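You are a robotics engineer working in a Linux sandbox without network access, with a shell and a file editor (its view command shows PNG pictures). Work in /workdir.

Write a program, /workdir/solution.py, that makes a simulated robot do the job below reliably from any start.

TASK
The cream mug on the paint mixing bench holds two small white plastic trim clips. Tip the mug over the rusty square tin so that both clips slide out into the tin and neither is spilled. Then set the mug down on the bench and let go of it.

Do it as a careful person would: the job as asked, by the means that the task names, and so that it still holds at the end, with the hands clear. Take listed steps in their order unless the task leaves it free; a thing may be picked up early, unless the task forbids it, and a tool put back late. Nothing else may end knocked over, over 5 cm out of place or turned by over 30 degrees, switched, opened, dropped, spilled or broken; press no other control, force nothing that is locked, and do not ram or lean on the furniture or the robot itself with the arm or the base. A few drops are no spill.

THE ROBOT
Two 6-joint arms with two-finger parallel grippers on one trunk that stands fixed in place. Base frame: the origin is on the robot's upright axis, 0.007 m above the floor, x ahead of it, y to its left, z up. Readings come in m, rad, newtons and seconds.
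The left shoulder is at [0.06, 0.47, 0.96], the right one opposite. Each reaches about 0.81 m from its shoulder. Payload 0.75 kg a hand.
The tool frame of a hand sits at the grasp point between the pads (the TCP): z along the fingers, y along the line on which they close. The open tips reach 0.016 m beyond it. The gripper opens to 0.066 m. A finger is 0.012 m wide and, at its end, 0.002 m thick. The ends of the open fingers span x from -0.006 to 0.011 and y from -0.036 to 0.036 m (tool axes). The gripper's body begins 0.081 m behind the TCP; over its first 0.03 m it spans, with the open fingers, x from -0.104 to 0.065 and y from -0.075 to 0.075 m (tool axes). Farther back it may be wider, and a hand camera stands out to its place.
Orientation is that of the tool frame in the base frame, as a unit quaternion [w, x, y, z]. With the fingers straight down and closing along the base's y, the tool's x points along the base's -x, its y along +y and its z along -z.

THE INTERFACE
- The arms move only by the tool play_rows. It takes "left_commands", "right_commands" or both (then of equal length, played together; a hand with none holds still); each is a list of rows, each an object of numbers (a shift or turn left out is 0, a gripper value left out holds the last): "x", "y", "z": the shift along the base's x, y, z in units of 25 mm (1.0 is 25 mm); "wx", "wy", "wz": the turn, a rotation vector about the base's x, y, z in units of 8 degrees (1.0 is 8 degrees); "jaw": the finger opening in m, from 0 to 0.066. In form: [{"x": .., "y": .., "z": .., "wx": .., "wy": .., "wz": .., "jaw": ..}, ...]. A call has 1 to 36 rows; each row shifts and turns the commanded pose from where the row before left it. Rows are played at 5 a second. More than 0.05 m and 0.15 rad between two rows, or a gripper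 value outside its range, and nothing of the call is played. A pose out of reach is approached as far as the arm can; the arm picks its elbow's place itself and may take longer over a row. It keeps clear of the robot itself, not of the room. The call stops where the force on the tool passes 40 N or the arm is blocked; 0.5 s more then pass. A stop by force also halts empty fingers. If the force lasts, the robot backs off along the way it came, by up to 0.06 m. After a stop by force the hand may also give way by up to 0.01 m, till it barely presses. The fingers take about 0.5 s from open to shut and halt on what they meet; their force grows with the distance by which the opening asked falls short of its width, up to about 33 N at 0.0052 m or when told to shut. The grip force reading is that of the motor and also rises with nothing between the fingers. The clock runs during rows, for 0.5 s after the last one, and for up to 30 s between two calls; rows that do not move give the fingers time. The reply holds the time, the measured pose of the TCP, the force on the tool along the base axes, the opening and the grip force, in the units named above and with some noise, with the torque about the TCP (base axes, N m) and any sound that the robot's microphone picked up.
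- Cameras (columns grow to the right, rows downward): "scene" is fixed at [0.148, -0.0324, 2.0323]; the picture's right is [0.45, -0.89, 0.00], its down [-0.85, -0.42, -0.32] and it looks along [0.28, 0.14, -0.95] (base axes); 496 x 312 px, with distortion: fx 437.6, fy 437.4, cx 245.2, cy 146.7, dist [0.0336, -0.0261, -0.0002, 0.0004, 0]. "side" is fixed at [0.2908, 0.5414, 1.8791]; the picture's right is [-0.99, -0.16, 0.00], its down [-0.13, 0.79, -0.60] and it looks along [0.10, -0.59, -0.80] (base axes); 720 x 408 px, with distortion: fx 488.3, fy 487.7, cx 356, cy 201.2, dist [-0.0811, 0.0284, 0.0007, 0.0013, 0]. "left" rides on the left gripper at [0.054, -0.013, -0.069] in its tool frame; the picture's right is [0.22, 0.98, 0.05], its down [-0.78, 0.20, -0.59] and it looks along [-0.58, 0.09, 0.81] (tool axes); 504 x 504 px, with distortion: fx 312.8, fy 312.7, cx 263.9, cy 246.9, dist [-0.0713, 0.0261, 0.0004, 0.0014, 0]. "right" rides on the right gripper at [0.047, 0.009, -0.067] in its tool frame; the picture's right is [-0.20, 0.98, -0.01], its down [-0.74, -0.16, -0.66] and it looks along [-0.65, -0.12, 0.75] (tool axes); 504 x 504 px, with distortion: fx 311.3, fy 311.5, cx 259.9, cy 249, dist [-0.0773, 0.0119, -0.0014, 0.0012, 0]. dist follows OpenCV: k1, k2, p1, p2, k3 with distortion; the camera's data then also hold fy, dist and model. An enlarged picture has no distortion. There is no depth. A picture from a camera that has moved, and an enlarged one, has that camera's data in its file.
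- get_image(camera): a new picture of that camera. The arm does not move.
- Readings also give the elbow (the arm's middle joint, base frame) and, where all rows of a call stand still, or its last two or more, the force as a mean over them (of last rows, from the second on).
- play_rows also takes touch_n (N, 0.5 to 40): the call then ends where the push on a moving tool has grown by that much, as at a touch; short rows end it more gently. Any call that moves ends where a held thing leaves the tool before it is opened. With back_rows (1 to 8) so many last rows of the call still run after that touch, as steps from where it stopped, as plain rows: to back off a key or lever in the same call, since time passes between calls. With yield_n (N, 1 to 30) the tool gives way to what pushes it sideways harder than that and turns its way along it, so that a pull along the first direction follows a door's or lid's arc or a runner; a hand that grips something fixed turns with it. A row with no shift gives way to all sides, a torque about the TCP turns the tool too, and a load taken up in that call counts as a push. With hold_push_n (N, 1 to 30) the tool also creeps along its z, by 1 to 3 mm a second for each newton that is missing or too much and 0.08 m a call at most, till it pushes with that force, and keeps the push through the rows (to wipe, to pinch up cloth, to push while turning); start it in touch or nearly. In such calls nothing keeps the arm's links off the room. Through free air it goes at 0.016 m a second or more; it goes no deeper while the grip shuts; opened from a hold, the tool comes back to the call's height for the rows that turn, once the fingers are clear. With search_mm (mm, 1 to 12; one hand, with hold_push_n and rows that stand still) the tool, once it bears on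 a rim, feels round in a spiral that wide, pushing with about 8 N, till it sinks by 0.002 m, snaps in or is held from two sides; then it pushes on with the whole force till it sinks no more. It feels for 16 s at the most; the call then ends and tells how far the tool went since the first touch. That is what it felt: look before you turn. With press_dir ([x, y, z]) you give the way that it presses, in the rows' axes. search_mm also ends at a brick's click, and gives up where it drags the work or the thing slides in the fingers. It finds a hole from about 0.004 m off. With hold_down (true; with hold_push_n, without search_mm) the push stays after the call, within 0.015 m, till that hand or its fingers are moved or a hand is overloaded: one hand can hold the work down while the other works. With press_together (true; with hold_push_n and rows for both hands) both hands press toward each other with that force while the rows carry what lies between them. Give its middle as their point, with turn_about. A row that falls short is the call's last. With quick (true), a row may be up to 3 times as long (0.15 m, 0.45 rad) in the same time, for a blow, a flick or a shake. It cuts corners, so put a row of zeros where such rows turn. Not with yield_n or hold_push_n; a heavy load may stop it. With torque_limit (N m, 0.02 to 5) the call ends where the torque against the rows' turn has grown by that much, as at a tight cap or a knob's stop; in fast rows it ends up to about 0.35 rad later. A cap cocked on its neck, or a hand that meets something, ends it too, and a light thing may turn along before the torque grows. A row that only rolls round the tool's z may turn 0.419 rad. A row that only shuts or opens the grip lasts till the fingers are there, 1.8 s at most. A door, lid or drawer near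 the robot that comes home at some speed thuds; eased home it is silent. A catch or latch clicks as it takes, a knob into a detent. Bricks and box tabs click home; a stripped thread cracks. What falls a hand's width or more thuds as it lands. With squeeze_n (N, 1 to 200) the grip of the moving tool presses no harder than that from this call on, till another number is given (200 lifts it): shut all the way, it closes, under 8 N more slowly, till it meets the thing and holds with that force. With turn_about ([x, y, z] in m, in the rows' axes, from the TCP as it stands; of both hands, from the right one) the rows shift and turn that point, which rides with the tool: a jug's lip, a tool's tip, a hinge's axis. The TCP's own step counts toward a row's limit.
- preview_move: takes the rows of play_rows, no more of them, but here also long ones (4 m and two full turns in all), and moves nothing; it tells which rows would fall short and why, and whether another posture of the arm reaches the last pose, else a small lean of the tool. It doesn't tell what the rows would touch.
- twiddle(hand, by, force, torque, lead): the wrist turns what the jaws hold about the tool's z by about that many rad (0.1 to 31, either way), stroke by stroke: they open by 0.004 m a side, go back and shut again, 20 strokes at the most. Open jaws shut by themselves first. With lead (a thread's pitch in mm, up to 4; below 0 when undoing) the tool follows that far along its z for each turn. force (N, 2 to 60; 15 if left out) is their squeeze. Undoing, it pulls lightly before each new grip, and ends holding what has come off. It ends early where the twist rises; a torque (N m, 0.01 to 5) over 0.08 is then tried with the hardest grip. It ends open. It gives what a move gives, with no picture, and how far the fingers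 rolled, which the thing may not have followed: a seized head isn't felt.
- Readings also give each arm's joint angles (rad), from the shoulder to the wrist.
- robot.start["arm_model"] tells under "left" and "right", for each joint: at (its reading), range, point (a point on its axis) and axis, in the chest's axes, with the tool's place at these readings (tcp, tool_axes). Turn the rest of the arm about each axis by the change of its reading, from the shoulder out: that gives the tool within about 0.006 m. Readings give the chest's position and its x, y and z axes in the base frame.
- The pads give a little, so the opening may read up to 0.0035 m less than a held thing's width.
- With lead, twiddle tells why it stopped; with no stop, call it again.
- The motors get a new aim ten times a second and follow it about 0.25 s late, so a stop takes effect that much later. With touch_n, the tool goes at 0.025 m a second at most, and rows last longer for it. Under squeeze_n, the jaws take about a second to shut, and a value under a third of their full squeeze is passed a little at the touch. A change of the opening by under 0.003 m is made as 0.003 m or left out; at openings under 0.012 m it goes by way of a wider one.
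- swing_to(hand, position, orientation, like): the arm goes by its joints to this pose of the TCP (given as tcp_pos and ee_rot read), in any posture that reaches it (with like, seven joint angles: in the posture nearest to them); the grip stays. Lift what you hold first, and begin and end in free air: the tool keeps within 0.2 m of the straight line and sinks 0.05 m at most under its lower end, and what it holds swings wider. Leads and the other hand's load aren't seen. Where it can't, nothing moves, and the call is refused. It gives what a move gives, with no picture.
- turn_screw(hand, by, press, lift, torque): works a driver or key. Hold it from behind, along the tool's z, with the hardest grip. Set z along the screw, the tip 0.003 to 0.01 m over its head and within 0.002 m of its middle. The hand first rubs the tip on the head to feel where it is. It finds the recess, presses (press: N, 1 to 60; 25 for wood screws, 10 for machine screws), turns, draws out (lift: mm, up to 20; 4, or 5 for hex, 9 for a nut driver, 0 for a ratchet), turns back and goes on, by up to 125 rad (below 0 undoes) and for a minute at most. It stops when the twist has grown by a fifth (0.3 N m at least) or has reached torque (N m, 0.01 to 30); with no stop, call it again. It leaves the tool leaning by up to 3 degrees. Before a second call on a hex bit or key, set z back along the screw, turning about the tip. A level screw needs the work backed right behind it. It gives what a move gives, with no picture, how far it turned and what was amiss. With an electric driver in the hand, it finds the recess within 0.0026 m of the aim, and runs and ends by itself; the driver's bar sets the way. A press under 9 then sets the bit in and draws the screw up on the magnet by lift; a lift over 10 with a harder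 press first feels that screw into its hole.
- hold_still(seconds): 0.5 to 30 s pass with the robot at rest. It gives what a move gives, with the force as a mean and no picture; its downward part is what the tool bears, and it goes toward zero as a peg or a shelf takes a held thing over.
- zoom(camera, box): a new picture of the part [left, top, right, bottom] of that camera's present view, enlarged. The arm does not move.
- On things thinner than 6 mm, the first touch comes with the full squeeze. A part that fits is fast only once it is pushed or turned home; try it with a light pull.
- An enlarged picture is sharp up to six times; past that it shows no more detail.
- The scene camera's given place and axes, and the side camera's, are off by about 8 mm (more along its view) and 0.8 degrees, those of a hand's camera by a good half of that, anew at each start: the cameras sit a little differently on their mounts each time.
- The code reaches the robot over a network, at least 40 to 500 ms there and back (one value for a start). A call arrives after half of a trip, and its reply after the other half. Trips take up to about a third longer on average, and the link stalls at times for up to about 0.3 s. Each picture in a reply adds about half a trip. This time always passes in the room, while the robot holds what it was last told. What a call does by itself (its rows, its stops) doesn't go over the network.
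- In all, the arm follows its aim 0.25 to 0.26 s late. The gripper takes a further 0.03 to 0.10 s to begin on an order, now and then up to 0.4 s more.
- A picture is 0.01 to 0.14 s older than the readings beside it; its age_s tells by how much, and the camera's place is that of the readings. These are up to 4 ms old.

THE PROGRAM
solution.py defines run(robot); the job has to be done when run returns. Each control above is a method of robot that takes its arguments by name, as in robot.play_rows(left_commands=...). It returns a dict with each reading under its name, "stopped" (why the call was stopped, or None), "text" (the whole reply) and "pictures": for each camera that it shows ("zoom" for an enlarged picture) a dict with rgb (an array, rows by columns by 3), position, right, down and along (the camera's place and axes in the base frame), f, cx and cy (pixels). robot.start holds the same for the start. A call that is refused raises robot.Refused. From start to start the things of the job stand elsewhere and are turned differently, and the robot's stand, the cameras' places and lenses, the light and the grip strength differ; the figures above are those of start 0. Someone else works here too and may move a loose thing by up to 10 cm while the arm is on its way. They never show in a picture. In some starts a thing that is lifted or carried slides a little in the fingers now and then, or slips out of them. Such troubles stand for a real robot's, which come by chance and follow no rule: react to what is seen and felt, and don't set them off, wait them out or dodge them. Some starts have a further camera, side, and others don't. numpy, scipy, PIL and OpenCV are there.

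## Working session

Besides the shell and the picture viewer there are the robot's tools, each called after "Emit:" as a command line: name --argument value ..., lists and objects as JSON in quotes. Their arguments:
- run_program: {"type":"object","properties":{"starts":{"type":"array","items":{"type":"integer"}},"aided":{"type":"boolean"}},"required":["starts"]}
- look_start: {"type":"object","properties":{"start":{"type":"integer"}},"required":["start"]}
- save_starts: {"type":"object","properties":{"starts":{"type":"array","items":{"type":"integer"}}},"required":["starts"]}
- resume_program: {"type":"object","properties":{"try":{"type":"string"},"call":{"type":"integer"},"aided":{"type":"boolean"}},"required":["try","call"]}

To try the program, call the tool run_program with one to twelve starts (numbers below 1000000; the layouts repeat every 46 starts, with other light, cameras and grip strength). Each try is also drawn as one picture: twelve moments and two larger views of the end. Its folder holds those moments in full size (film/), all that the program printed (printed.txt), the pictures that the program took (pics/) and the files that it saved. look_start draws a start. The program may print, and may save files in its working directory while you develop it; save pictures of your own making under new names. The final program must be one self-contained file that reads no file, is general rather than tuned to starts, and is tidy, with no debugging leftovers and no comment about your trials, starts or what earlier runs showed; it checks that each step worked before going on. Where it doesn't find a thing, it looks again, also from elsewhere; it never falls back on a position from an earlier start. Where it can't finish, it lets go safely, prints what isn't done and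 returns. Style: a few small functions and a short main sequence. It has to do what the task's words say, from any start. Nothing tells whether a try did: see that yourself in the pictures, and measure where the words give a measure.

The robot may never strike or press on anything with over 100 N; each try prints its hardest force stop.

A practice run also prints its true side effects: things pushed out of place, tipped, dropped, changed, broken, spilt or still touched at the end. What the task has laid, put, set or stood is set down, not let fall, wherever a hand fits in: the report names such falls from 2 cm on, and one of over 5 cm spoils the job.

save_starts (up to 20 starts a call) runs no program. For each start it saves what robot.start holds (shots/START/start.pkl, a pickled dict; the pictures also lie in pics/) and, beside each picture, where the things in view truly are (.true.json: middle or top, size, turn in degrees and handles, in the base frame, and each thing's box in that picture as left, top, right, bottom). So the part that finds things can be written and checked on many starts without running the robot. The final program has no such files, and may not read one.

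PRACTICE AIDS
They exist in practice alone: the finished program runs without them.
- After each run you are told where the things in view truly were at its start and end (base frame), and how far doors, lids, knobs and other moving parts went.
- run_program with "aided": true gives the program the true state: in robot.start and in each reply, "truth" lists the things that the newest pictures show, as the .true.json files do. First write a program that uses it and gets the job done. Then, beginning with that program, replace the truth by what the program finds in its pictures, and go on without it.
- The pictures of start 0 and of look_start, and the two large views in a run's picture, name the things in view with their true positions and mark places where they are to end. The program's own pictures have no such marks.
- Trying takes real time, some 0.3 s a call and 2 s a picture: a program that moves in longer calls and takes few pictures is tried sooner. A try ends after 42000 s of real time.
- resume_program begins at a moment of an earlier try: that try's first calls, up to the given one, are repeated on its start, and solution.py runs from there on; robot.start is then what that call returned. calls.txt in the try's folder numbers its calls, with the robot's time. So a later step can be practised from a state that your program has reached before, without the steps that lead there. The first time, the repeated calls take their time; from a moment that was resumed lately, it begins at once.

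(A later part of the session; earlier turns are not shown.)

Emit:
run_program --starts '[4,9,14,17,15,12,0,16]' --aided true

```text
start 4: the program ran to its end; ended at 330 s after 190 calls; force stops 0; side effects: none; picture: runs/016_start4/film.png
truly, at the start (base frame, m): 
truly, at the end (base frame, m): 
Trouble: the mug is not where it was
Trouble: the fingers have missed the handle
The mug has been emptied over the tin and stands on the bench.

start 9: the program ran to its end; ended at 233 s after 163 calls; force stops 0; side effects: none; picture: runs/016_start9/film.png
truly, at the start (base frame, m): mug middle [0.455, -0.114, 0.936], turned 164.0 degrees; rusty brush tin middle [0.46, 0.053, 0.951], turned -110.0 degrees; trim clip middle [0.459, -0.115, 0.904], turned -106.0 degrees; trim clip middle [0.484, -0.122, 0.904], turned -106.0 degrees; masking tape roll middle [0.333, 0.462, 0.901], turned -91.0 degrees; spray gun cup middle [0.334, 0.617, 0.946], turned -105.0 degrees; masking tape roll middle [0.331, 0.292, 0.901], turned -103.0 degrees; spray gun cup middle [0.473, 0.609, 0.946], turned -106.0 degrees; stirring stick middle [0.345, -0.25, 0.892], turned -94.0 degrees; engine enamel tin middle [0.351, 0.761, 0.937], turned -107.0 degrees; gun washer start button middle [0.575, 0.643, 0.958], slid to -0.0 (shut 0.0, open 0.004); mixing cup middle [0.602, -0.327, 0.944], turned -131.0 degrees; mixing bench middle drawer middle [0.446, 0.45, 0.749], slid to 0.0 (shut 0.0, open 0.336)
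truly, at the end (base frame, m): mug middle [0.455, -0.114, 0.936], turned 164.0 degrees; rusty brush tin middle [0.46, 0.053, 0.951], turned -110.0 degrees; trim clip middle [0.459, -0.115, 0.904], turned -106.0 degrees; trim clip middle [0.484, -0.122, 0.904], turned -106.0 degrees; masking tape roll middle [0.333, 0.462, 0.901], turned -91.0 degrees; spray gun cup middle [0.334, 0.617, 0.946], turned -105.0 degrees; masking tape roll middle [0.331, 0.292, 0.901], turned -103.0 degrees; spray gun cup middle [0.473, 0.609, 0.946], turned -106.0 degrees; stirring stick middle [0.345, -0.25, 0.892], turned -94.0 degrees; engine enamel tin middle [0.351, 0.761, 0.937], turned -107.0 degrees; gun washer start button middle [0.575, 0.643, 0.958], slid to -0.0 (shut 0.0, open 0.004); mixing cup middle [0.602, -0.327, 0.944], turned -131.0 degrees; mixing bench middle drawer middle [0.446, 0.45, 0.749], slid to 0.0 (shut 0.0, open 0.336)
truly, parts that move: gun washer start button slides from 0 (shut) to 4 (open) mm: -0 at the start, -0 to -0 on the way, -0 at the end; mixing bench middle drawer slides from 0 (shut) to 336 (open) mm: 0 at the start, 0 to 0 on the way, 0 at the end; mixing bench right drawer slides from 0 (shut) to 336 (open) mm: 0 at the start, 0 to 0 on the way, 0 at the end; kitchen scale tare button slides from 0 (shut) to 2 (open) mm: -0 at the start, -0 to -0 on the way, -0 at the end
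Trouble: the mug is not where it was
Trouble: the mug is not where it was
Trouble: the mug is not where it was
Trouble: the mug is not where it was
Trouble: the mug is not where it was
Trouble: the mug is not where it was
Trouble: the mug is not where it was
Trouble: the mug is not where it was
Trouble: the mug is not where it was
Not done: the clips are not in the tin.

start 14: the program ran to its end; ended at 107 s after 73 calls; force stops 0; side effects: none; picture: runs/016_start14/film.png
truly, at the start (base frame, m): mug middle [0.465, -0.142, 0.926], turned 172.0 degrees; rusty brush tin middle [0.397, 0.102, 0.941], turned 112.0 degrees; trim clip middle [0.47, -0.143, 0.894], turned -98.0 degrees; trim clip middle [0.496, -0.147, 0.894], turned -98.0 degrees; masking tape roll middle [0.404, 0.512, 0.891], turned -93.0 degrees; spray gun cup middle [0.409, 0.667, 0.936], turned -107.0 degrees; stirring stick middle [0.41, -0.324, 0.882], turned -73.0 degrees; masking tape roll middle [0.448, 0.336, 0.891], turned -110.0 degrees; mixing cup middle [0.58, -0.328, 0.933], turned -135.0 degrees; spray gun cup middle [0.548, 0.655, 0.936], turned -108.0 degrees; engine enamel tin middle [0.43, 0.811, 0.927], turned -108.0 degrees
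truly, at the end (base frame, m): mug middle [0.471, -0.118, 0.926], turned 138.0 degrees; rusty brush tin middle [0.397, 0.102, 0.941], turned 112.0 degrees; trim clip middle [0.454, 0.084, 0.887], turned 177.0 degrees; trim clip middle [0.419, 0.085, 0.887], turned -65.0 degrees; masking tape roll middle [0.404, 0.512, 0.891], turned -93.0 degrees; spray gun cup middle [0.409, 0.667, 0.936], turned -107.0 degrees; stirring stick middle [0.41, -0.324, 0.882], turned -73.0 degrees; masking tape roll middle [0.448, 0.336, 0.891], turned -110.0 degrees; mixing cup middle [0.58, -0.328, 0.933], turned -135.0 degrees; spray gun cup middle [0.548, 0.655, 0.936], turned -108.0 degrees; engine enamel tin middle [0.43, 0.811, 0.927], turned -108.0 degrees
truly, parts that move: mixing bench right drawer slides from 0 (shut) to 336 (open) mm: 0 at the start, 0 to 0 on the way, 0 at the end; kitchen scale tare button slides from 0 (shut) to 2 (open) mm: -0 at the start, -0 to -0 on the way, -0 at the end
The mug has been emptied over the tin and stands on the bench.

start 17: the program ran to its end; ended at 151 s after 134 calls; force stops 0; side effects: mug tipped; picture: runs/016_start17/film.png
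truly, at the start (base frame, m): mug middle [0.489, -0.12, 0.922], turned -175.0 degrees; rusty brush tin middle [0.408, 0.132, 0.937], turned 20.0 degrees; trim clip middle [0.494, -0.12, 0.89], turned -85.0 degrees; trim clip middle [0.52, -0.118, 0.89], turned -85.0 degrees; masking tape roll middle [0.387, 0.492, 0.887], turned -89.0 degrees; spray gun cup middle [0.383, 0.646, 0.932], turned -103.0 degrees; masking tape roll middle [0.41, 0.354, 0.887], turned -69.0 degrees; stirring stick middle [0.387, -0.254, 0.878], turned -81.0 degrees; spray gun cup middle [0.522, 0.643, 0.932], turned -104.0 degrees; engine enamel tin middle [0.395, 0.791, 0.923], turned -105.0 degrees; gun washer start button middle [0.622, 0.681, 0.944], slid to -0.0 (shut 0.0, open 0.004)
truly, at the end (base frame, m): mug middle [0.321, 0.259, 0.942], turned 145.0 degrees; rusty brush tin middle [0.409, 0.128, 0.937], turned 21.0 degrees; masking tape roll middle [0.387, 0.492, 0.887], turned -89.0 degrees; spray gun cup middle [0.383, 0.646, 0.932], turned -103.0 degrees; masking tape roll middle [0.41, 0.354, 0.887], turned -69.0 degrees; stirring stick middle [0.387, -0.254, 0.878], turned -81.0 degrees; spray gun cup middle [0.522, 0.643, 0.932], turned -104.0 degrees; engine enamel tin middle [0.395, 0.791, 0.923], turned -105.0 degrees
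truly, parts that move: gun washer start button slides from 0 (shut) to 4 (open) mm: -0 at the start, -0 to -0 on the way, -0 at the end
Trouble: the left hand did not get to its goal
Trouble: the left hand did not get to its goal
Trouble: no camera shows the mug standing on the bench
Not done: the clips are not in the tin.

start 15: the program ran to its end; ended at 216 s after 128 calls; force stops 0; side effects: none; picture: runs/016_start15/film.png
truly, at the start (base frame, m): mug middle [0.637, -0.155, 0.931], turned -170.0 degrees; rusty brush tin middle [0.584, 0.18, 0.946], turned -165.0 degrees; trim clip middle [0.642, -0.154, 0.899], turned -80.0 degrees; trim clip middle [0.667, -0.15, 0.899], turned -80.0 degrees; masking tape roll middle [0.395, 0.479, 0.896], turned -85.0 degrees; spray gun cup middle [0.38, 0.633, 0.941], turned -99.0 degrees; masking tape roll middle [0.41, 0.309, 0.936], turned 173.0 degrees; spray gun cup middle [0.519, 0.639, 0.941], turned -100.0 degrees; stirring stick middle [0.536, -0.321, 0.887], turned -75.0 degrees; engine enamel tin middle [0.382, 0.778, 0.932], turned -101.0 degrees; gun washer start button middle [0.617, 0.684, 0.953], slid to -0.0 (shut 0.0, open 0.004); mixing bench middle drawer middle [0.459, 0.476, 0.744], slid to 0.0502 (shut 0.0, open 0.336)
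truly, at the end (base frame, m): mug middle [0.529, -0.085, 0.931], turned -142.0 degrees; rusty brush tin middle [0.584, 0.18, 0.946], turned -165.0 degrees; trim clip middle [0.546, 0.204, 0.892], turned -103.0 degrees; masking tape roll middle [0.395, 0.479, 0.896], turned -85.0 degrees; spray gun cup middle [0.38, 0.633, 0.941], turned -99.0 degrees; masking tape roll middle [0.41, 0.309, 0.936], turned 173.0 degrees; spray gun cup middle [0.519, 0.639, 0.941], turned -100.0 degrees; stirring stick middle [0.536, -0.321, 0.887], turned -75.0 degrees; engine enamel tin middle [0.382, 0.778, 0.932], turned -101.0 degrees
truly, parts that move: gun washer start button slides from 0 (shut) to 4 (open) mm: -0 at the start, -0 to -0 on the way, -0 at the end; mixing bench middle drawer slides from 0 (shut) to 336 (open) mm: 50.2 at the start, 50.2 to 50.2 on the way, 50.2 at the end; mixing bench right drawer slides from 0 (shut) to 336 (open) mm: 0 at the start, 0 to 0 on the way, 0 at the end; kitchen scale tare button slides from 0 (shut) to 2 (open) mm: -0 at the start, -0 to -0 on the way, -0 at the end
The mug has been emptied over the tin and stands on the bench.

start 12: the program ran to its end; ended at 126 s after 85 calls; force stops 0; side effects: none; picture: runs/016_start12/film.png
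truly, at the start (base frame, m): mug middle [0.468, -0.112, 0.928], turned 175.0 degrees; rusty brush tin middle [0.563, 0.181, 0.943], turned 93.0 degrees; masking tape roll middle [0.364, 0.532, 0.933], turned 106.0 degrees; masking tape roll middle [0.405, 0.342, 0.933], turned -55.0 degrees; spray gun cup middle [0.351, 0.685, 0.938], turned -100.0 degrees; spray gun cup middle [0.49, 0.691, 0.938], turned -101.0 degrees; stirring stick middle [0.432, -0.254, 0.884], turned -57.0 degrees; engine enamel tin middle [0.355, 0.831, 0.929], turned -101.0 degrees; gun washer start button middle [0.588, 0.735, 0.95], slid to -0.0 (shut 0.0, open 0.004)
truly, at the end (base frame, m): mug middle [0.47, -0.145, 0.928], turned -157.0 degrees; rusty brush tin middle [0.563, 0.181, 0.943], turned 93.0 degrees; trim clip middle [0.575, 0.229, 0.889], turned 128.0 degrees; masking tape roll middle [0.364, 0.532, 0.933], turned 106.0 degrees; masking tape roll middle [0.405, 0.342, 0.933], turned -55.0 degrees; spray gun cup middle [0.351, 0.685, 0.938], turned -100.0 degrees; stirring stick middle [0.432, -0.254, 0.884], turned -57.0 degrees; spray gun cup middle [0.49, 0.691, 0.938], turned -101.0 degrees; engine enamel tin middle [0.355, 0.831, 0.929], turned -101.0 degrees
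truly, parts that move: gun washer start button slides from 0 (shut) to 4 (open) mm: -0 at the start, -0 to -0 on the way, -0 at the end; mixing bench right drawer slides from 0 (shut) to 336 (open) mm: 0 at the start, 0 to 0 on the way, 0 at the end; kitchen scale tare button slides from 0 (shut) to 2 (open) mm: -0 at the start, -0 to -0 on the way, -0 at the end
The mug has been emptied over the tin and stands on the bench.

start 0: the program ran to its end; ended at 236 s after 170 calls; force stops 0; side effects: mug tipped; trim clip on the floor; trim clip on the floor; picture: runs/016_start0/film.png
truly, at the start (base frame, m): mug middle [0.481, 0.006, 0.92], turned 174.0 degrees; rusty brush tin middle [0.477, 0.16, 0.935], turned -106.0 degrees; trim clip middle [0.511, 0.002, 0.889], turned -96.0 degrees; masking tape roll middle [0.334, 0.512, 0.885], turned -90.0 degrees; spray gun cup middle [0.332, 0.666, 0.93], turned -104.0 degrees; masking tape roll middle [0.395, 0.32, 0.885], turned -140.0 degrees; spray gun cup middle [0.471, 0.661, 0.93], turned -105.0 degrees; gun washer start button middle [0.572, 0.698, 0.943], slid to -0.0 (shut 0.0, open 0.004); engine enamel tin middle [0.346, 0.811, 0.922], turned -105.0 degrees; mixing cup middle [0.6, -0.283, 0.928], turned -92.0 degrees; stirring stick middle [0.33, -0.148, 0.877], turned -86.0 degrees; mixing bench middle drawer middle [0.421, 0.503, 0.733], slid to 0.0268 (shut 0.0, open 0.336)
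truly, at the end (base frame, m): mug middle [0.764, -0.131, 0.023], turned -111.0 degrees; rusty brush tin middle [0.477, 0.16, 0.935], turned -106.0 degrees; masking tape roll middle [0.334, 0.512, 0.885], turned -90.0 degrees; spray gun cup middle [0.332, 0.666, 0.93], turned -104.0 degrees; masking tape roll middle [0.414, 0.34, 0.885], turned -137.0 degrees; spray gun cup middle [0.471, 0.661, 0.93], turned -105.0 degrees; gun washer start button middle [0.572, 0.698, 0.943], slid to -0.0 (shut 0.0, open 0.004); engine enamel tin middle [0.346, 0.811, 0.922], turned -105.0 degrees; mixing cup middle [0.6, -0.283, 0.928], turned -92.0 degrees; stirring stick middle [0.335, -0.151, 0.877], turned -86.0 degrees; mixing bench middle drawer middle [0.421, 0.503, 0.733], slid to 0.0268 (shut 0.0, open 0.336)
truly, parts that move: gun washer start button slides from 0 (shut) to 4 (open) mm: -0 at the start, -0 to -0 on the way, -0 at the end; mixing bench middle drawer slides from 0 (shut) to 336 (open) mm: 26.8 at the start, 26.8 to 26.8 on the way, 26.8 at the end; mixing bench right drawer slides from 0 (shut) to 336 (open) mm: 0 at the start, 0 to 0 on the way, 0 at the end; kitchen scale tare button slides from 0 (shut) to 2 (open) mm: -0 at the start, -0 to -0 on the way, -0 at the end
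Trouble: the left hand did not get to its goal
Trouble: no camera shows the mug standing on the bench
Not done: the clips are not in the tin.

start 16: the program ran to its end; ended at 367 s after 236 calls; force stops 0; side effects: none; picture: runs/016_start16/film.png
truly, at the start (base frame, m): mug middle [0.593, -0.093, 0.934], turned 166.0 degrees; rusty brush tin middle [0.545, 0.06, 0.949], turned 165.0 degrees; trim clip middle [0.597, -0.094, 0.902], turned -104.0 degrees; trim clip middle [0.623, -0.1, 0.902], turned -104.0 degrees; masking tape roll middle [0.406, 0.516, 0.94], turned -77.0 degrees; masking tape roll middle [0.411, 0.345, 0.94], turned -11.0 degrees; spray gun cup middle [0.401, 0.67, 0.944], turned -103.0 degrees; spray gun cup middle [0.541, 0.668, 0.944], turned -104.0 degrees; stirring stick middle [0.523, -0.284, 0.891], turned -62.0 degrees; engine enamel tin middle [0.413, 0.815, 0.936], turned -104.0 degrees
truly, at the end (base frame, m): mug middle [0.466, -0.128, 0.934], turned -149.0 degrees; rusty brush tin middle [0.563, 0.126, 0.949], turned 164.0 degrees; trim clip middle [0.548, 0.182, 0.897], turned 107.0 degrees; trim clip middle [0.6, 0.097, 0.895], turned 94.0 degrees; masking tape roll middle [0.406, 0.516, 0.94], turned -77.0 degrees; masking tape roll middle [0.411, 0.345, 0.94], turned -11.0 degrees; spray gun cup middle [0.401, 0.67, 0.944], turned -103.0 degrees; stirring stick middle [0.523, -0.284, 0.891], turned -62.0 degrees; spray gun cup middle [0.541, 0.668, 0.944], turned -104.0 degrees; engine enamel tin middle [0.413, 0.815, 0.936], turned -104.0 degrees; mixing cup middle [0.664, -0.322, 0.942], turned -115.0 degrees
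truly, parts that move: mixing bench right drawer slides from 0 (shut) to 336 (open) mm: 0 at the start, 0 to 0 on the way, 0 at the end; kitchen scale tare button slides from 0 (shut) to 2 (open) mm: -0 at the start, -0 to -0 on the way, -0 at the end
Trouble: the tin is out of this arm's reach
Trouble: the mug is not where it was
Trouble: the mug is not where it was
Trouble: the mug is not where it was
The mug has been emptied over the tin and stands on the bench.
```

```bash
cd /workdir && python3 dev/g.py 016; cut -c1-170 runs/016_start17/log.txt | grep -v -e recognise | sed -n 1,140p | cut -c1-140 | grep -v '^  fit' | awk 'NR<75'
```

```text
016_start0  rGRIP10.4/31 shift_mug <.47> rGRIP10.1/31 shift_mug <.46> lGRIP9.5/30 <.25> <.31> cameras <.52> !!!! <.54> 
     Trouble: the left hand did not get to its goal / Trouble: no camera shows the mug standing on the bench / Not done: the clips are not in the tin. / 
016_start12  lGRIP9.4/25 aim[.48 T14/14 ypr -92,4,10 w7.6/33] <.46> {T110 2,-34,44} !!! {T124 -18,-36,50} {T139 -41,-38,56} pou[.35 T138/140 ypr -89,2,8 w7.6/33] set[.50 T13/14 ypr -92,2,10 w7.6/32] <.46> 
     OK / 
016_start14  rGRIP10.6/33 aim[.32 T25/28 ypr 88,8,-24 w5.2/33] <.52> !! {T114 10,-3,33} {T128 -15,-2,31} {T144 -43,-8,40} pou[.24 T67/144 ypr 63,0,50 w5.0/33] pou[.33 T167/144 ypr 94,2,-51 w5.0/33] set[.36 T24/29 ypr 95,2,-23 w4.4/33] <.46> 
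     OK / 
016_start15  rGRIP10.4/26 shift_mug <.49> lGRIP9.8/28 aim[.50 T15/16 ypr -99,-1,14 w6.6/19] <.46> {T112 11,-8,33} !! {T126 -14,-9,33} {T141 -39,-2,40} pou[.47 T143/141 ypr -96,-2,17 w6.2/18] set[.51 T18/19 ypr -96,-3,18 w5.8/29] <.48> 
     OK / 
016_start16  rGRIP9.2/23 set[.43 T17/21 ypr 97,-1,-17 w6.2/15] <.35> rGRIP10.1/20 shift_mug <.37> <.36> <.38> <.37> lGRIP9.5/20 aim[.33 T15/15 ypr -104,6,9 w7.3/13] <.42> aim[.35 T14/14 ypr -104,7,8 w7.3/14] <.32> {T111 23,-31,53} !! {T126 -2,-32,55} {T141 -25,-33,61} pou[.28 T176/141 ypr -95,6,48 w7.3/14] pou[.41 T141/141 ypr -96,-4,11 w7.3/14] set[.45 T25/19 ypr -102,1,25 w6.7/12] <.37> 
     Trouble: the tin is out of this arm's reach / Trouble: the mug is not where it was / Trouble: the mug is not where it was / Trouble: the mug is not where it was / OK / 
016_start17  rGRIP9.2/28 shift_mug <.43> lGRIP9.7/22 <.18> <.12> <.16> <.36> cameras <.47> <.33> <.37> <.65> ! <.41> 
     Trouble: the left hand did not get to its goal / Trouble: the left hand did not get to its goal / Trouble: no camera shows the mug standing on the bench / Not done: the clips are not in the tin. / 
016_start4  <.39> lGRIP0.0/21 <.40> rGRIP10.6/26 shift_mug <.40> lGRIP10.4/24 aim[.41 T27/? ypr -91,-10,27 w6.8/28] <.40> aim[.34 T29/? ypr -90,-8,28 w6.8/28] <.40> ! ! pou[.42 T135/? ypr -95,-5,24 w6.8/28] set[.41 T27/? ypr -92,-12,27 w6.2/28] lGRIP15.2/8 STOP(set_down:left) STOP(set_down:left) <.40> 
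     Trouble: the mug is not where it was / Trouble: the fingers have missed the handle / OK / 
016_start9  <.36> <.35> <.36> <.36> <.37> <.35> <.36> <.36> 
     Trouble: the mug is not where it was / Trouble: the mug is not where it was / Trouble: the mug is not where it was / Trouble: the mug is not where it was / Trouble: the mug is not where it was / Trouble: the mug is not where it was / Trouble: the mug is not where it was / Trouble: the mug is not where it was / Trouble: the mug is not where it was / Not done: the clips are not in the tin. / 
4.0 r take 1 300.5 -470.2 1158.1 -161.5 89.6 -161.6 w 66.0/0 F 2 st 0.880 j-0 ([0.489, -0.12, 0.922], -175.0, 0) 
6.1 r jaw 8 300.5 -470.2 1158.1 -161.5 89.6 -161.6 w 66.0/0 F 2 st 0.880 j-0 ([0.489, -0.12, 0.922], -175.0, 0) 
9.7 r take 15 355.4 -134.7 1054.6 5.9 50.1 -0.8 w 66.0/0 F 13 st 0.880 j69 ([0.489, -0.12, 0.922], -175.0, 0) 
12.9 r jaw 8 355.7 -134.1 1054.4 5.7 50.0 -1.0 w 66.0/0 F 13 st 0.880 j69 ([0.489, -0.12, 0.922], -175.0, 0) 
14.9 r take 7 383.4 -133.3 961.5 6.5 20.7 -3.1 w 66.0/0 F 6 st 0.880 j126 ([0.489, -0.12, 0.922], -175.0, 0) 
15.7 r take 1 382.1 -135.6 955.4 6.8 20.4 -3.2 w 66.0/0 F 7 st 0.880 j128 ([0.489, -0.12, 0.922], -175.0, 0) 
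19.0 r jaw 8 382.0 -136.3 954.5 6.9 20.3 -3.5 w 24.0/0 F 5 st 0.880 j128 ([0.489, -0.12, 0.922], -175.0, 0) 
20.1 r take 3 409.9 -127.5 944.0 4.3 20.0 -4.5 w 24.0/0 F 12 st 0.880 j127 ([0.489, -0.12, 0.922], -175.0, 0) 
20.9 r take 1 412.9 -123.2 947.5 4.4 19.8 -4.6 w 24.0/0 F 12 st 0.880 j126 ([0.489, -0.12, 0.922], -175.0, 0) 
23.2 r take 5 451.6 -122.6 931.6 4.2 20.1 -4.8 w 24.0/0 F 12 st 0.880 j126 ([0.489, -0.12, 0.922], -175.0, 0) 
23.9 r take 1 453.8 -121.1 933.0 4.3 20.0 -4.7 w 24.0/0 F 13 st 0.880 j126 ([0.489, -0.12, 0.922], -175.0, 0) 
26.1 r jaw 8 454.1 -120.7 933.3 4.3 20.0 -4.7 w 9.2/28 F 10 st 0.880 j126 ([0.489, -0.12, 0.922], -176.0, 0) 
27.1 r shift_mug 2 454.3 -120.8 933.1 3.9 20.5 -5.3 w 9.1/28 F 5 st 0.880 j124 ([0.489, -0.12, 0.922], -176.0, 0) 
28.2 r shift_mug 3 453.8 -121.2 933.5 3.7 21.3 -6.1 w 9.1/28 F 10 st 0.880 j122 ([0.489, -0.12, 0.922], -175.0, 1) 
29.2 r shift_mug 2 453.8 -120.8 938.9 3.6 21.9 -6.8 w 9.1/28 F 13 st 0.880 j120 ([0.489, -0.12, 0.925], -175.0, 4) 
30.0 r shift_mug 1 454.5 -120.4 944.1 3.5 21.7 -6.8 w 9.1/28 F 12 st 0.880 j119 ([0.489, -0.12, 0.927], -176.0, 7) 
31.3 r shift_mug 4 438.3 -109.9 948.2 14.4 19.9 -3.8 w 9.2/28 F 18 st 0.880 j130 ([0.472, -0.104, 0.929], -167.0, 9) 
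32.3 r shift_mug 2 435.9 -111.8 945.7 14.7 19.8 -3.5 w 9.2/28 F 17 st 0.880 j131 ([0.469, -0.106, 0.928], -166.0, 7) 
33.7 r shift_mug 4 417.1 -104.7 943.2 24.4 19.7 -4.4 w 9.2/28 F 17 st 0.880 j140 ([0.449, -0.094, 0.926], -157.0, 6) 
35.2 r shift_mug 4 397.6 -94.0 944.3 34.1 20.5 -4.4 w 9.2/28 F 16 st 0.880 j149 ([0.427, -0.078, 0.927], -148.0, 6) 
36.0 r sink 1 397.5 -93.3 945.2 34.9 20.1 -4.1 w 9.2/28 F 11 st 0.880 j150 ([0.427, -0.078, 0.927], -148.0, 7) 
36.8 r sink 1 398.3 -94.9 947.9 34.5 18.9 -4.1 w 9.2/28 F 5 st 0.880 j151 ([0.428, -0.079, 0.928], -148.0, 8) 
37.6 r sink 1 398.4 -95.1 947.5 34.6 18.7 -4.1 w 9.2/28 F 6 st 0.880 j151 ([0.428, -0.08, 0.928], -148.0, 8) 
38.3 r sink 1 398.3 -94.9 941.2 34.4 19.2 -4.4 w 9.2/28 F 6 st 0.880 j151 ([0.428, -0.08, 0.925], -148.0, 4) 
39.1 r sink 1 398.2 -94.9 937.2 34.4 19.6 -4.5 w 9.2/28 F 5 st 0.880 j152 ([0.428, -0.08, 0.923], -148.0, 2) 
39.9 r sink 1 398.1 -94.3 933.9 34.6 19.7 -4.4 w 9.1/28 F 7 st 0.880 j152 ([0.428, -0.08, 0.922], -148.0, 0) 
42.0 r jaw 8 398.8 -95.5 931.8 34.2 19.8 -4.8 w 24.4/0 F 6 st 0.880 j152 ([0.428, -0.08, 0.922], -148.0, 0) 
44.0 r retire 7 343.1 -135.2 950.0 34.1 21.4 -5.7 w 24.4/0 F 14 st 0.880 j146 ([0.428, -0.08, 0.922], -148.0, 0) 
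45.9 r retire 6 338.8 -136.0 1099.2 33.7 58.6 0.2 w 24.4/0 F 14 st 0.880 j25 ([0.428, -0.08, 0.922], -148.0, 0) 
48.2 r jaw 8 338.5 -135.9 1100.2 33.8 58.9 0.5 w 66.0/0 F 15 st 0.880 j25 ([0.428, -0.08, 0.922], -148.0, 0) 
51.6 r retire 14 303.4 -466.4 1157.7 90.2 89.9 89.8 w 66.0/0 F 13 st 0.880 j0 ([0.428, -0.08, 0.922], -148.0, 0) 
53.9 l take 1 300.0 469.4 1157.8 180.0 89.7 180.0 w 66.0/0 F 2 st 0.880 j0 ([0.428, -0.08, 0.922], -148.0, 0) 
56.1 l jaw 8 300.0 469.4 1157.8 180.0 89.7 180.0 w 66.0/0 F 3 st 0.880 j0 ([0.428, -0.08, 0.922], -148.0, 0) 
61.0 l take 21 308.6 -39.7 1051.4 -28.5 50.5 0.8 w 66.0/0 F 17 st 0.880 j52 ([0.428, -0.08, 0.922], -148.0, 0) 
64.2 l jaw 8 308.4 -40.2 1051.9 -28.5 50.3 0.9 w 66.0/0 F 18 st 0.880 j52 ([0.428, -0.08, 0.922], -148.0, 0) 
66.3 l take 8 334.9 -74.0 953.9 -31.4 21.9 1.0 w 66.0/0 F 5 st 0.880 j112 ([0.428, -0.08, 0.922], -148.0, 0) 
69.7 l jaw 8 335.0 -73.2 952.5 -31.2 21.6 1.1 w 24.0/0 F 4 st 0.880 j113 ([0.428, -0.08, 0.922], -148.0, 0) 
70.8 l take 3 363.1 -83.3 939.6 -29.8 22.7 1.4 w 24.0/0 F 17 st 0.880 j109 ([0.428, -0.08, 0.922], -148.0, 0) 
71.6 l take 1 364.7 -86.4 942.7 -29.8 22.7 1.4 w 24.0/0 F 18 st 0.880 j108 ([0.428, -0.08, 0.922], -148.0, 0) 
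73.0 l take 1 366.2 -88.1 942.8 -30.3 19.8 2.5 w 24.0/0 F 6 st 0.880 j112 ([0.428, -0.08, 0.922], -148.0, 0) 
73.8 l take 1 364.5 -86.2 938.7 -30.4 19.7 2.5 w 24.0/0 F 6 st 0.880 j114 ([0.428, -0.08, 0.922], -148.0, 0) 
75.2 l take 1 361.3 -84.4 934.7 -29.9 17.9 5.5 w 24.0/0 F 5 st 0.880 j115 ([0.428, -0.08, 0.922], -148.0, 0) 
77.4 l take 5 394.0 -100.4 916.9 -30.0 16.7 6.9 w 24.0/0 F 18 st 0.880 j114 ([0.428, -0.08, 0.922], -148.0, 0) 
78.4 l take 2 397.0 -104.1 922.6 -30.2 16.5 6.7 w 24.0/0 F 18 st 0.880 j113 ([0.428, -0.08, 0.922], -148.0, 0) 
85.8 l jaw 8 399.6 -104.3 924.7 -29.8 16.3 8.1 w 9.7/22 F 15 st 0.880 j111 ([0.429, -0.078, 0.924], -146.0, 3) 
87.7 l pour 7 386.4 -101.3 960.5 -44.6 -1.3 -1.0 w 6.7/14 F 24 st 0.880 j157 ([0.4, -0.059, 0.943], -126.0, 16) 
89.5 l pour 6 386.4 -100.4 997.9 -45.0 -1.8 -0.9 w 6.7/14 F 17 st 0.880 j155 ([0.4, -0.058, 0.98], -126.0, 16) 
91.9 l pour 9 390.5 -105.2 1119.8 -44.9 -4.6 -0.0 w 6.7/14 F 13 st 0.880 j138 ([0.406, -0.063, 1.103], -127.0, 15) 
93.2 l aim 10 392.3 -35.5 1142.8 -54.9 -5.4 -1.4 w 6.7/13 F 21 st inf j176 ([0.415, 0.002, 1.123], -137.0, 17) 
94.0 l aim 13 392.3 -34.8 1143.4 -54.9 -5.5 -1.3 w 6.7/14 F 20 st inf j176 ([0.415, 0.003, 1.124], -137.0, 17) 
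94.8 l aim 13 392.2 -34.8 1143.4 -55.1 -5.5 -1.3 w 6.7/14 F 20 st inf j176 ([0.415, 0.003, 1.124], -137.0, 17) 
95.5 l aim 13 392.2 -34.8 1143.4 -54.9 -5.5 -1.3 w 6.7/14 F 22 st inf j176 ([0.415, 0.003, 1.124], -137.0, 17) 
96.3 l aim 13 392.2 -34.8 1143.4 -54.9 -5.5 -1.3 w 6.7/14 F 21 st inf j176 ([0.415, 0.003, 1.124], -137.0, 17) 
97.1 l aim 13 392.2 -34.8 1143.4 -54.9 -5.5 -1.3 w 6.7/14 F 20 st inf j176 ([0.415, 0.003, 1.124], -137.0, 17) 
97.8 l aim 13 392.2 -34.8 1143.4 -54.9 -5.5 -1.3 w 6.7/15 F 20 st inf j176 ([0.415, 0.003, 1.124], -137.0, 17) 
98.6 l aim 13 392.3 -34.8 1143.4 -54.9 -5.5 -1.3 w 6.7/14 F 21 st inf j176 ([0.415, 0.003, 1.124], -137.0, 17) 
99.4 l aim 13 392.3 -34.8 1143.4 -54.9 -5.5 -1.3 w 6.7/15 F 21 st inf j176 ([0.415, 0.003, 1.124], -137.0, 17) 
100.1 l aim 13 392.3 -34.8 1143.4 -54.9 -5.5 -1.3 w 6.7/14 F 20 st inf j176 ([0.415, 0.003, 1.124], -137.0, 17) 
100.9 l aim 13 392.3 -34.8 1143.4 -54.9 -5.5 -1.3 w 6.7/14 F 21 st inf j176 ([0.415, 0.003, 1.124], -137.0, 17) 
101.7 l set_down 7 392.3 -34.8 1143.4 -54.9 -5.5 -1.3 w 6.7/14 F 20 st inf j176 ([0.415, 0.003, 1.124], -137.0, 17) 
102.5 l set_down 14 392.2 -34.8 1143.4 -54.9 -5.5 -1.3 w 6.7/14 F 21 st inf j176 ([0.415, 0.003, 1.124], -137.0, 17) 
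103.2 l set_down 14 392.2 -34.8 1143.4 -54.9 -5.5 -1.3 w 6.7/14 F 21 st inf j176 ([0.415, 0.003, 1.124], -137.0, 17) 
104.0 l set_down 14 392.2 -34.8 1143.4 -54.9 -5.5 -1.3 w 6.7/14 F 20 st inf j176 ([0.415, 0.003, 1.124], -137.0, 17) 
106.2 l jaw 8 392.4 -34.3 1143.2 -55.0 -5.5 -0.9 w 23.6/0 F 20 st inf j176 ([0.405, -0.018, 1.104], -170.0, 53) 
107.9 l retire 6 350.8 28.2 1147.7 -54.8 -5.5 -0.8 w 23.6/0 F 18 st inf j175 ([0.364, 0.045, 1.108], -169.0, 53) 
109.3 l retire 10 342.8 38.8 1143.0 -55.1 12.6 -0.4 w 23.6/0 F 10 st inf j132 ([0.35, 0.063, 1.107], -149.0, 64) 
110.1 l retire 14 342.6 38.5 1143.0 -55.1 13.0 -0.7 w 23.6/0 F 9 st inf j125 ([0.349, 0.062, 1.107], -149.0, 64) 
110.8 l retire 14 342.2 39.2 1142.8 -55.1 13.3 -0.4 w 23.6/0 F 8 st inf j116 ([0.349, 0.062, 1.108], -150.0, 64) 
111.8 l retire 14 343.0 39.5 1142.9 -54.9 13.7 -0.4 w 23.6/0 F 6 st inf j103 ([0.349, 0.062, 1.108], -149.0, 65) 
121.5 r cameras 12 301.5 -473.7 1162.6 66.1 48.6 -0.4 w 66.0/0 F 5 st 0.880 j-91 ([0.349, 0.061, 1.108], -151.0, 65) 
123.2 l cameras 18 341.9 42.0 1149.9 -54.9 13.2 -0.8 w 23.6/0 F 16 st inf j89 ([0.348, 0.063, 1.115], -152.0, 64) 
124.0 l cameras 35 342.3 44.6 1151.3 -55.2 13.2 -0.7 w 23.6/0 F 18 st inf j87 ([0.349, 0.066, 1.117], -153.0, 64) 
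124.8 l cameras 35 341.8 47.7 1151.7 -55.2 13.1 -0.8 w 23.6/0 F 19 st inf j87 ([0.348, 0.069, 1.117], -153.0, 64) 
125.5 l cameras 34 341.6 50.9 1151.0 -55.3 13.2 -0.5 w 23.6/0 F 18 st inf j85 ([0.348, 0.072, 1.117], -153.0, 64) 
```

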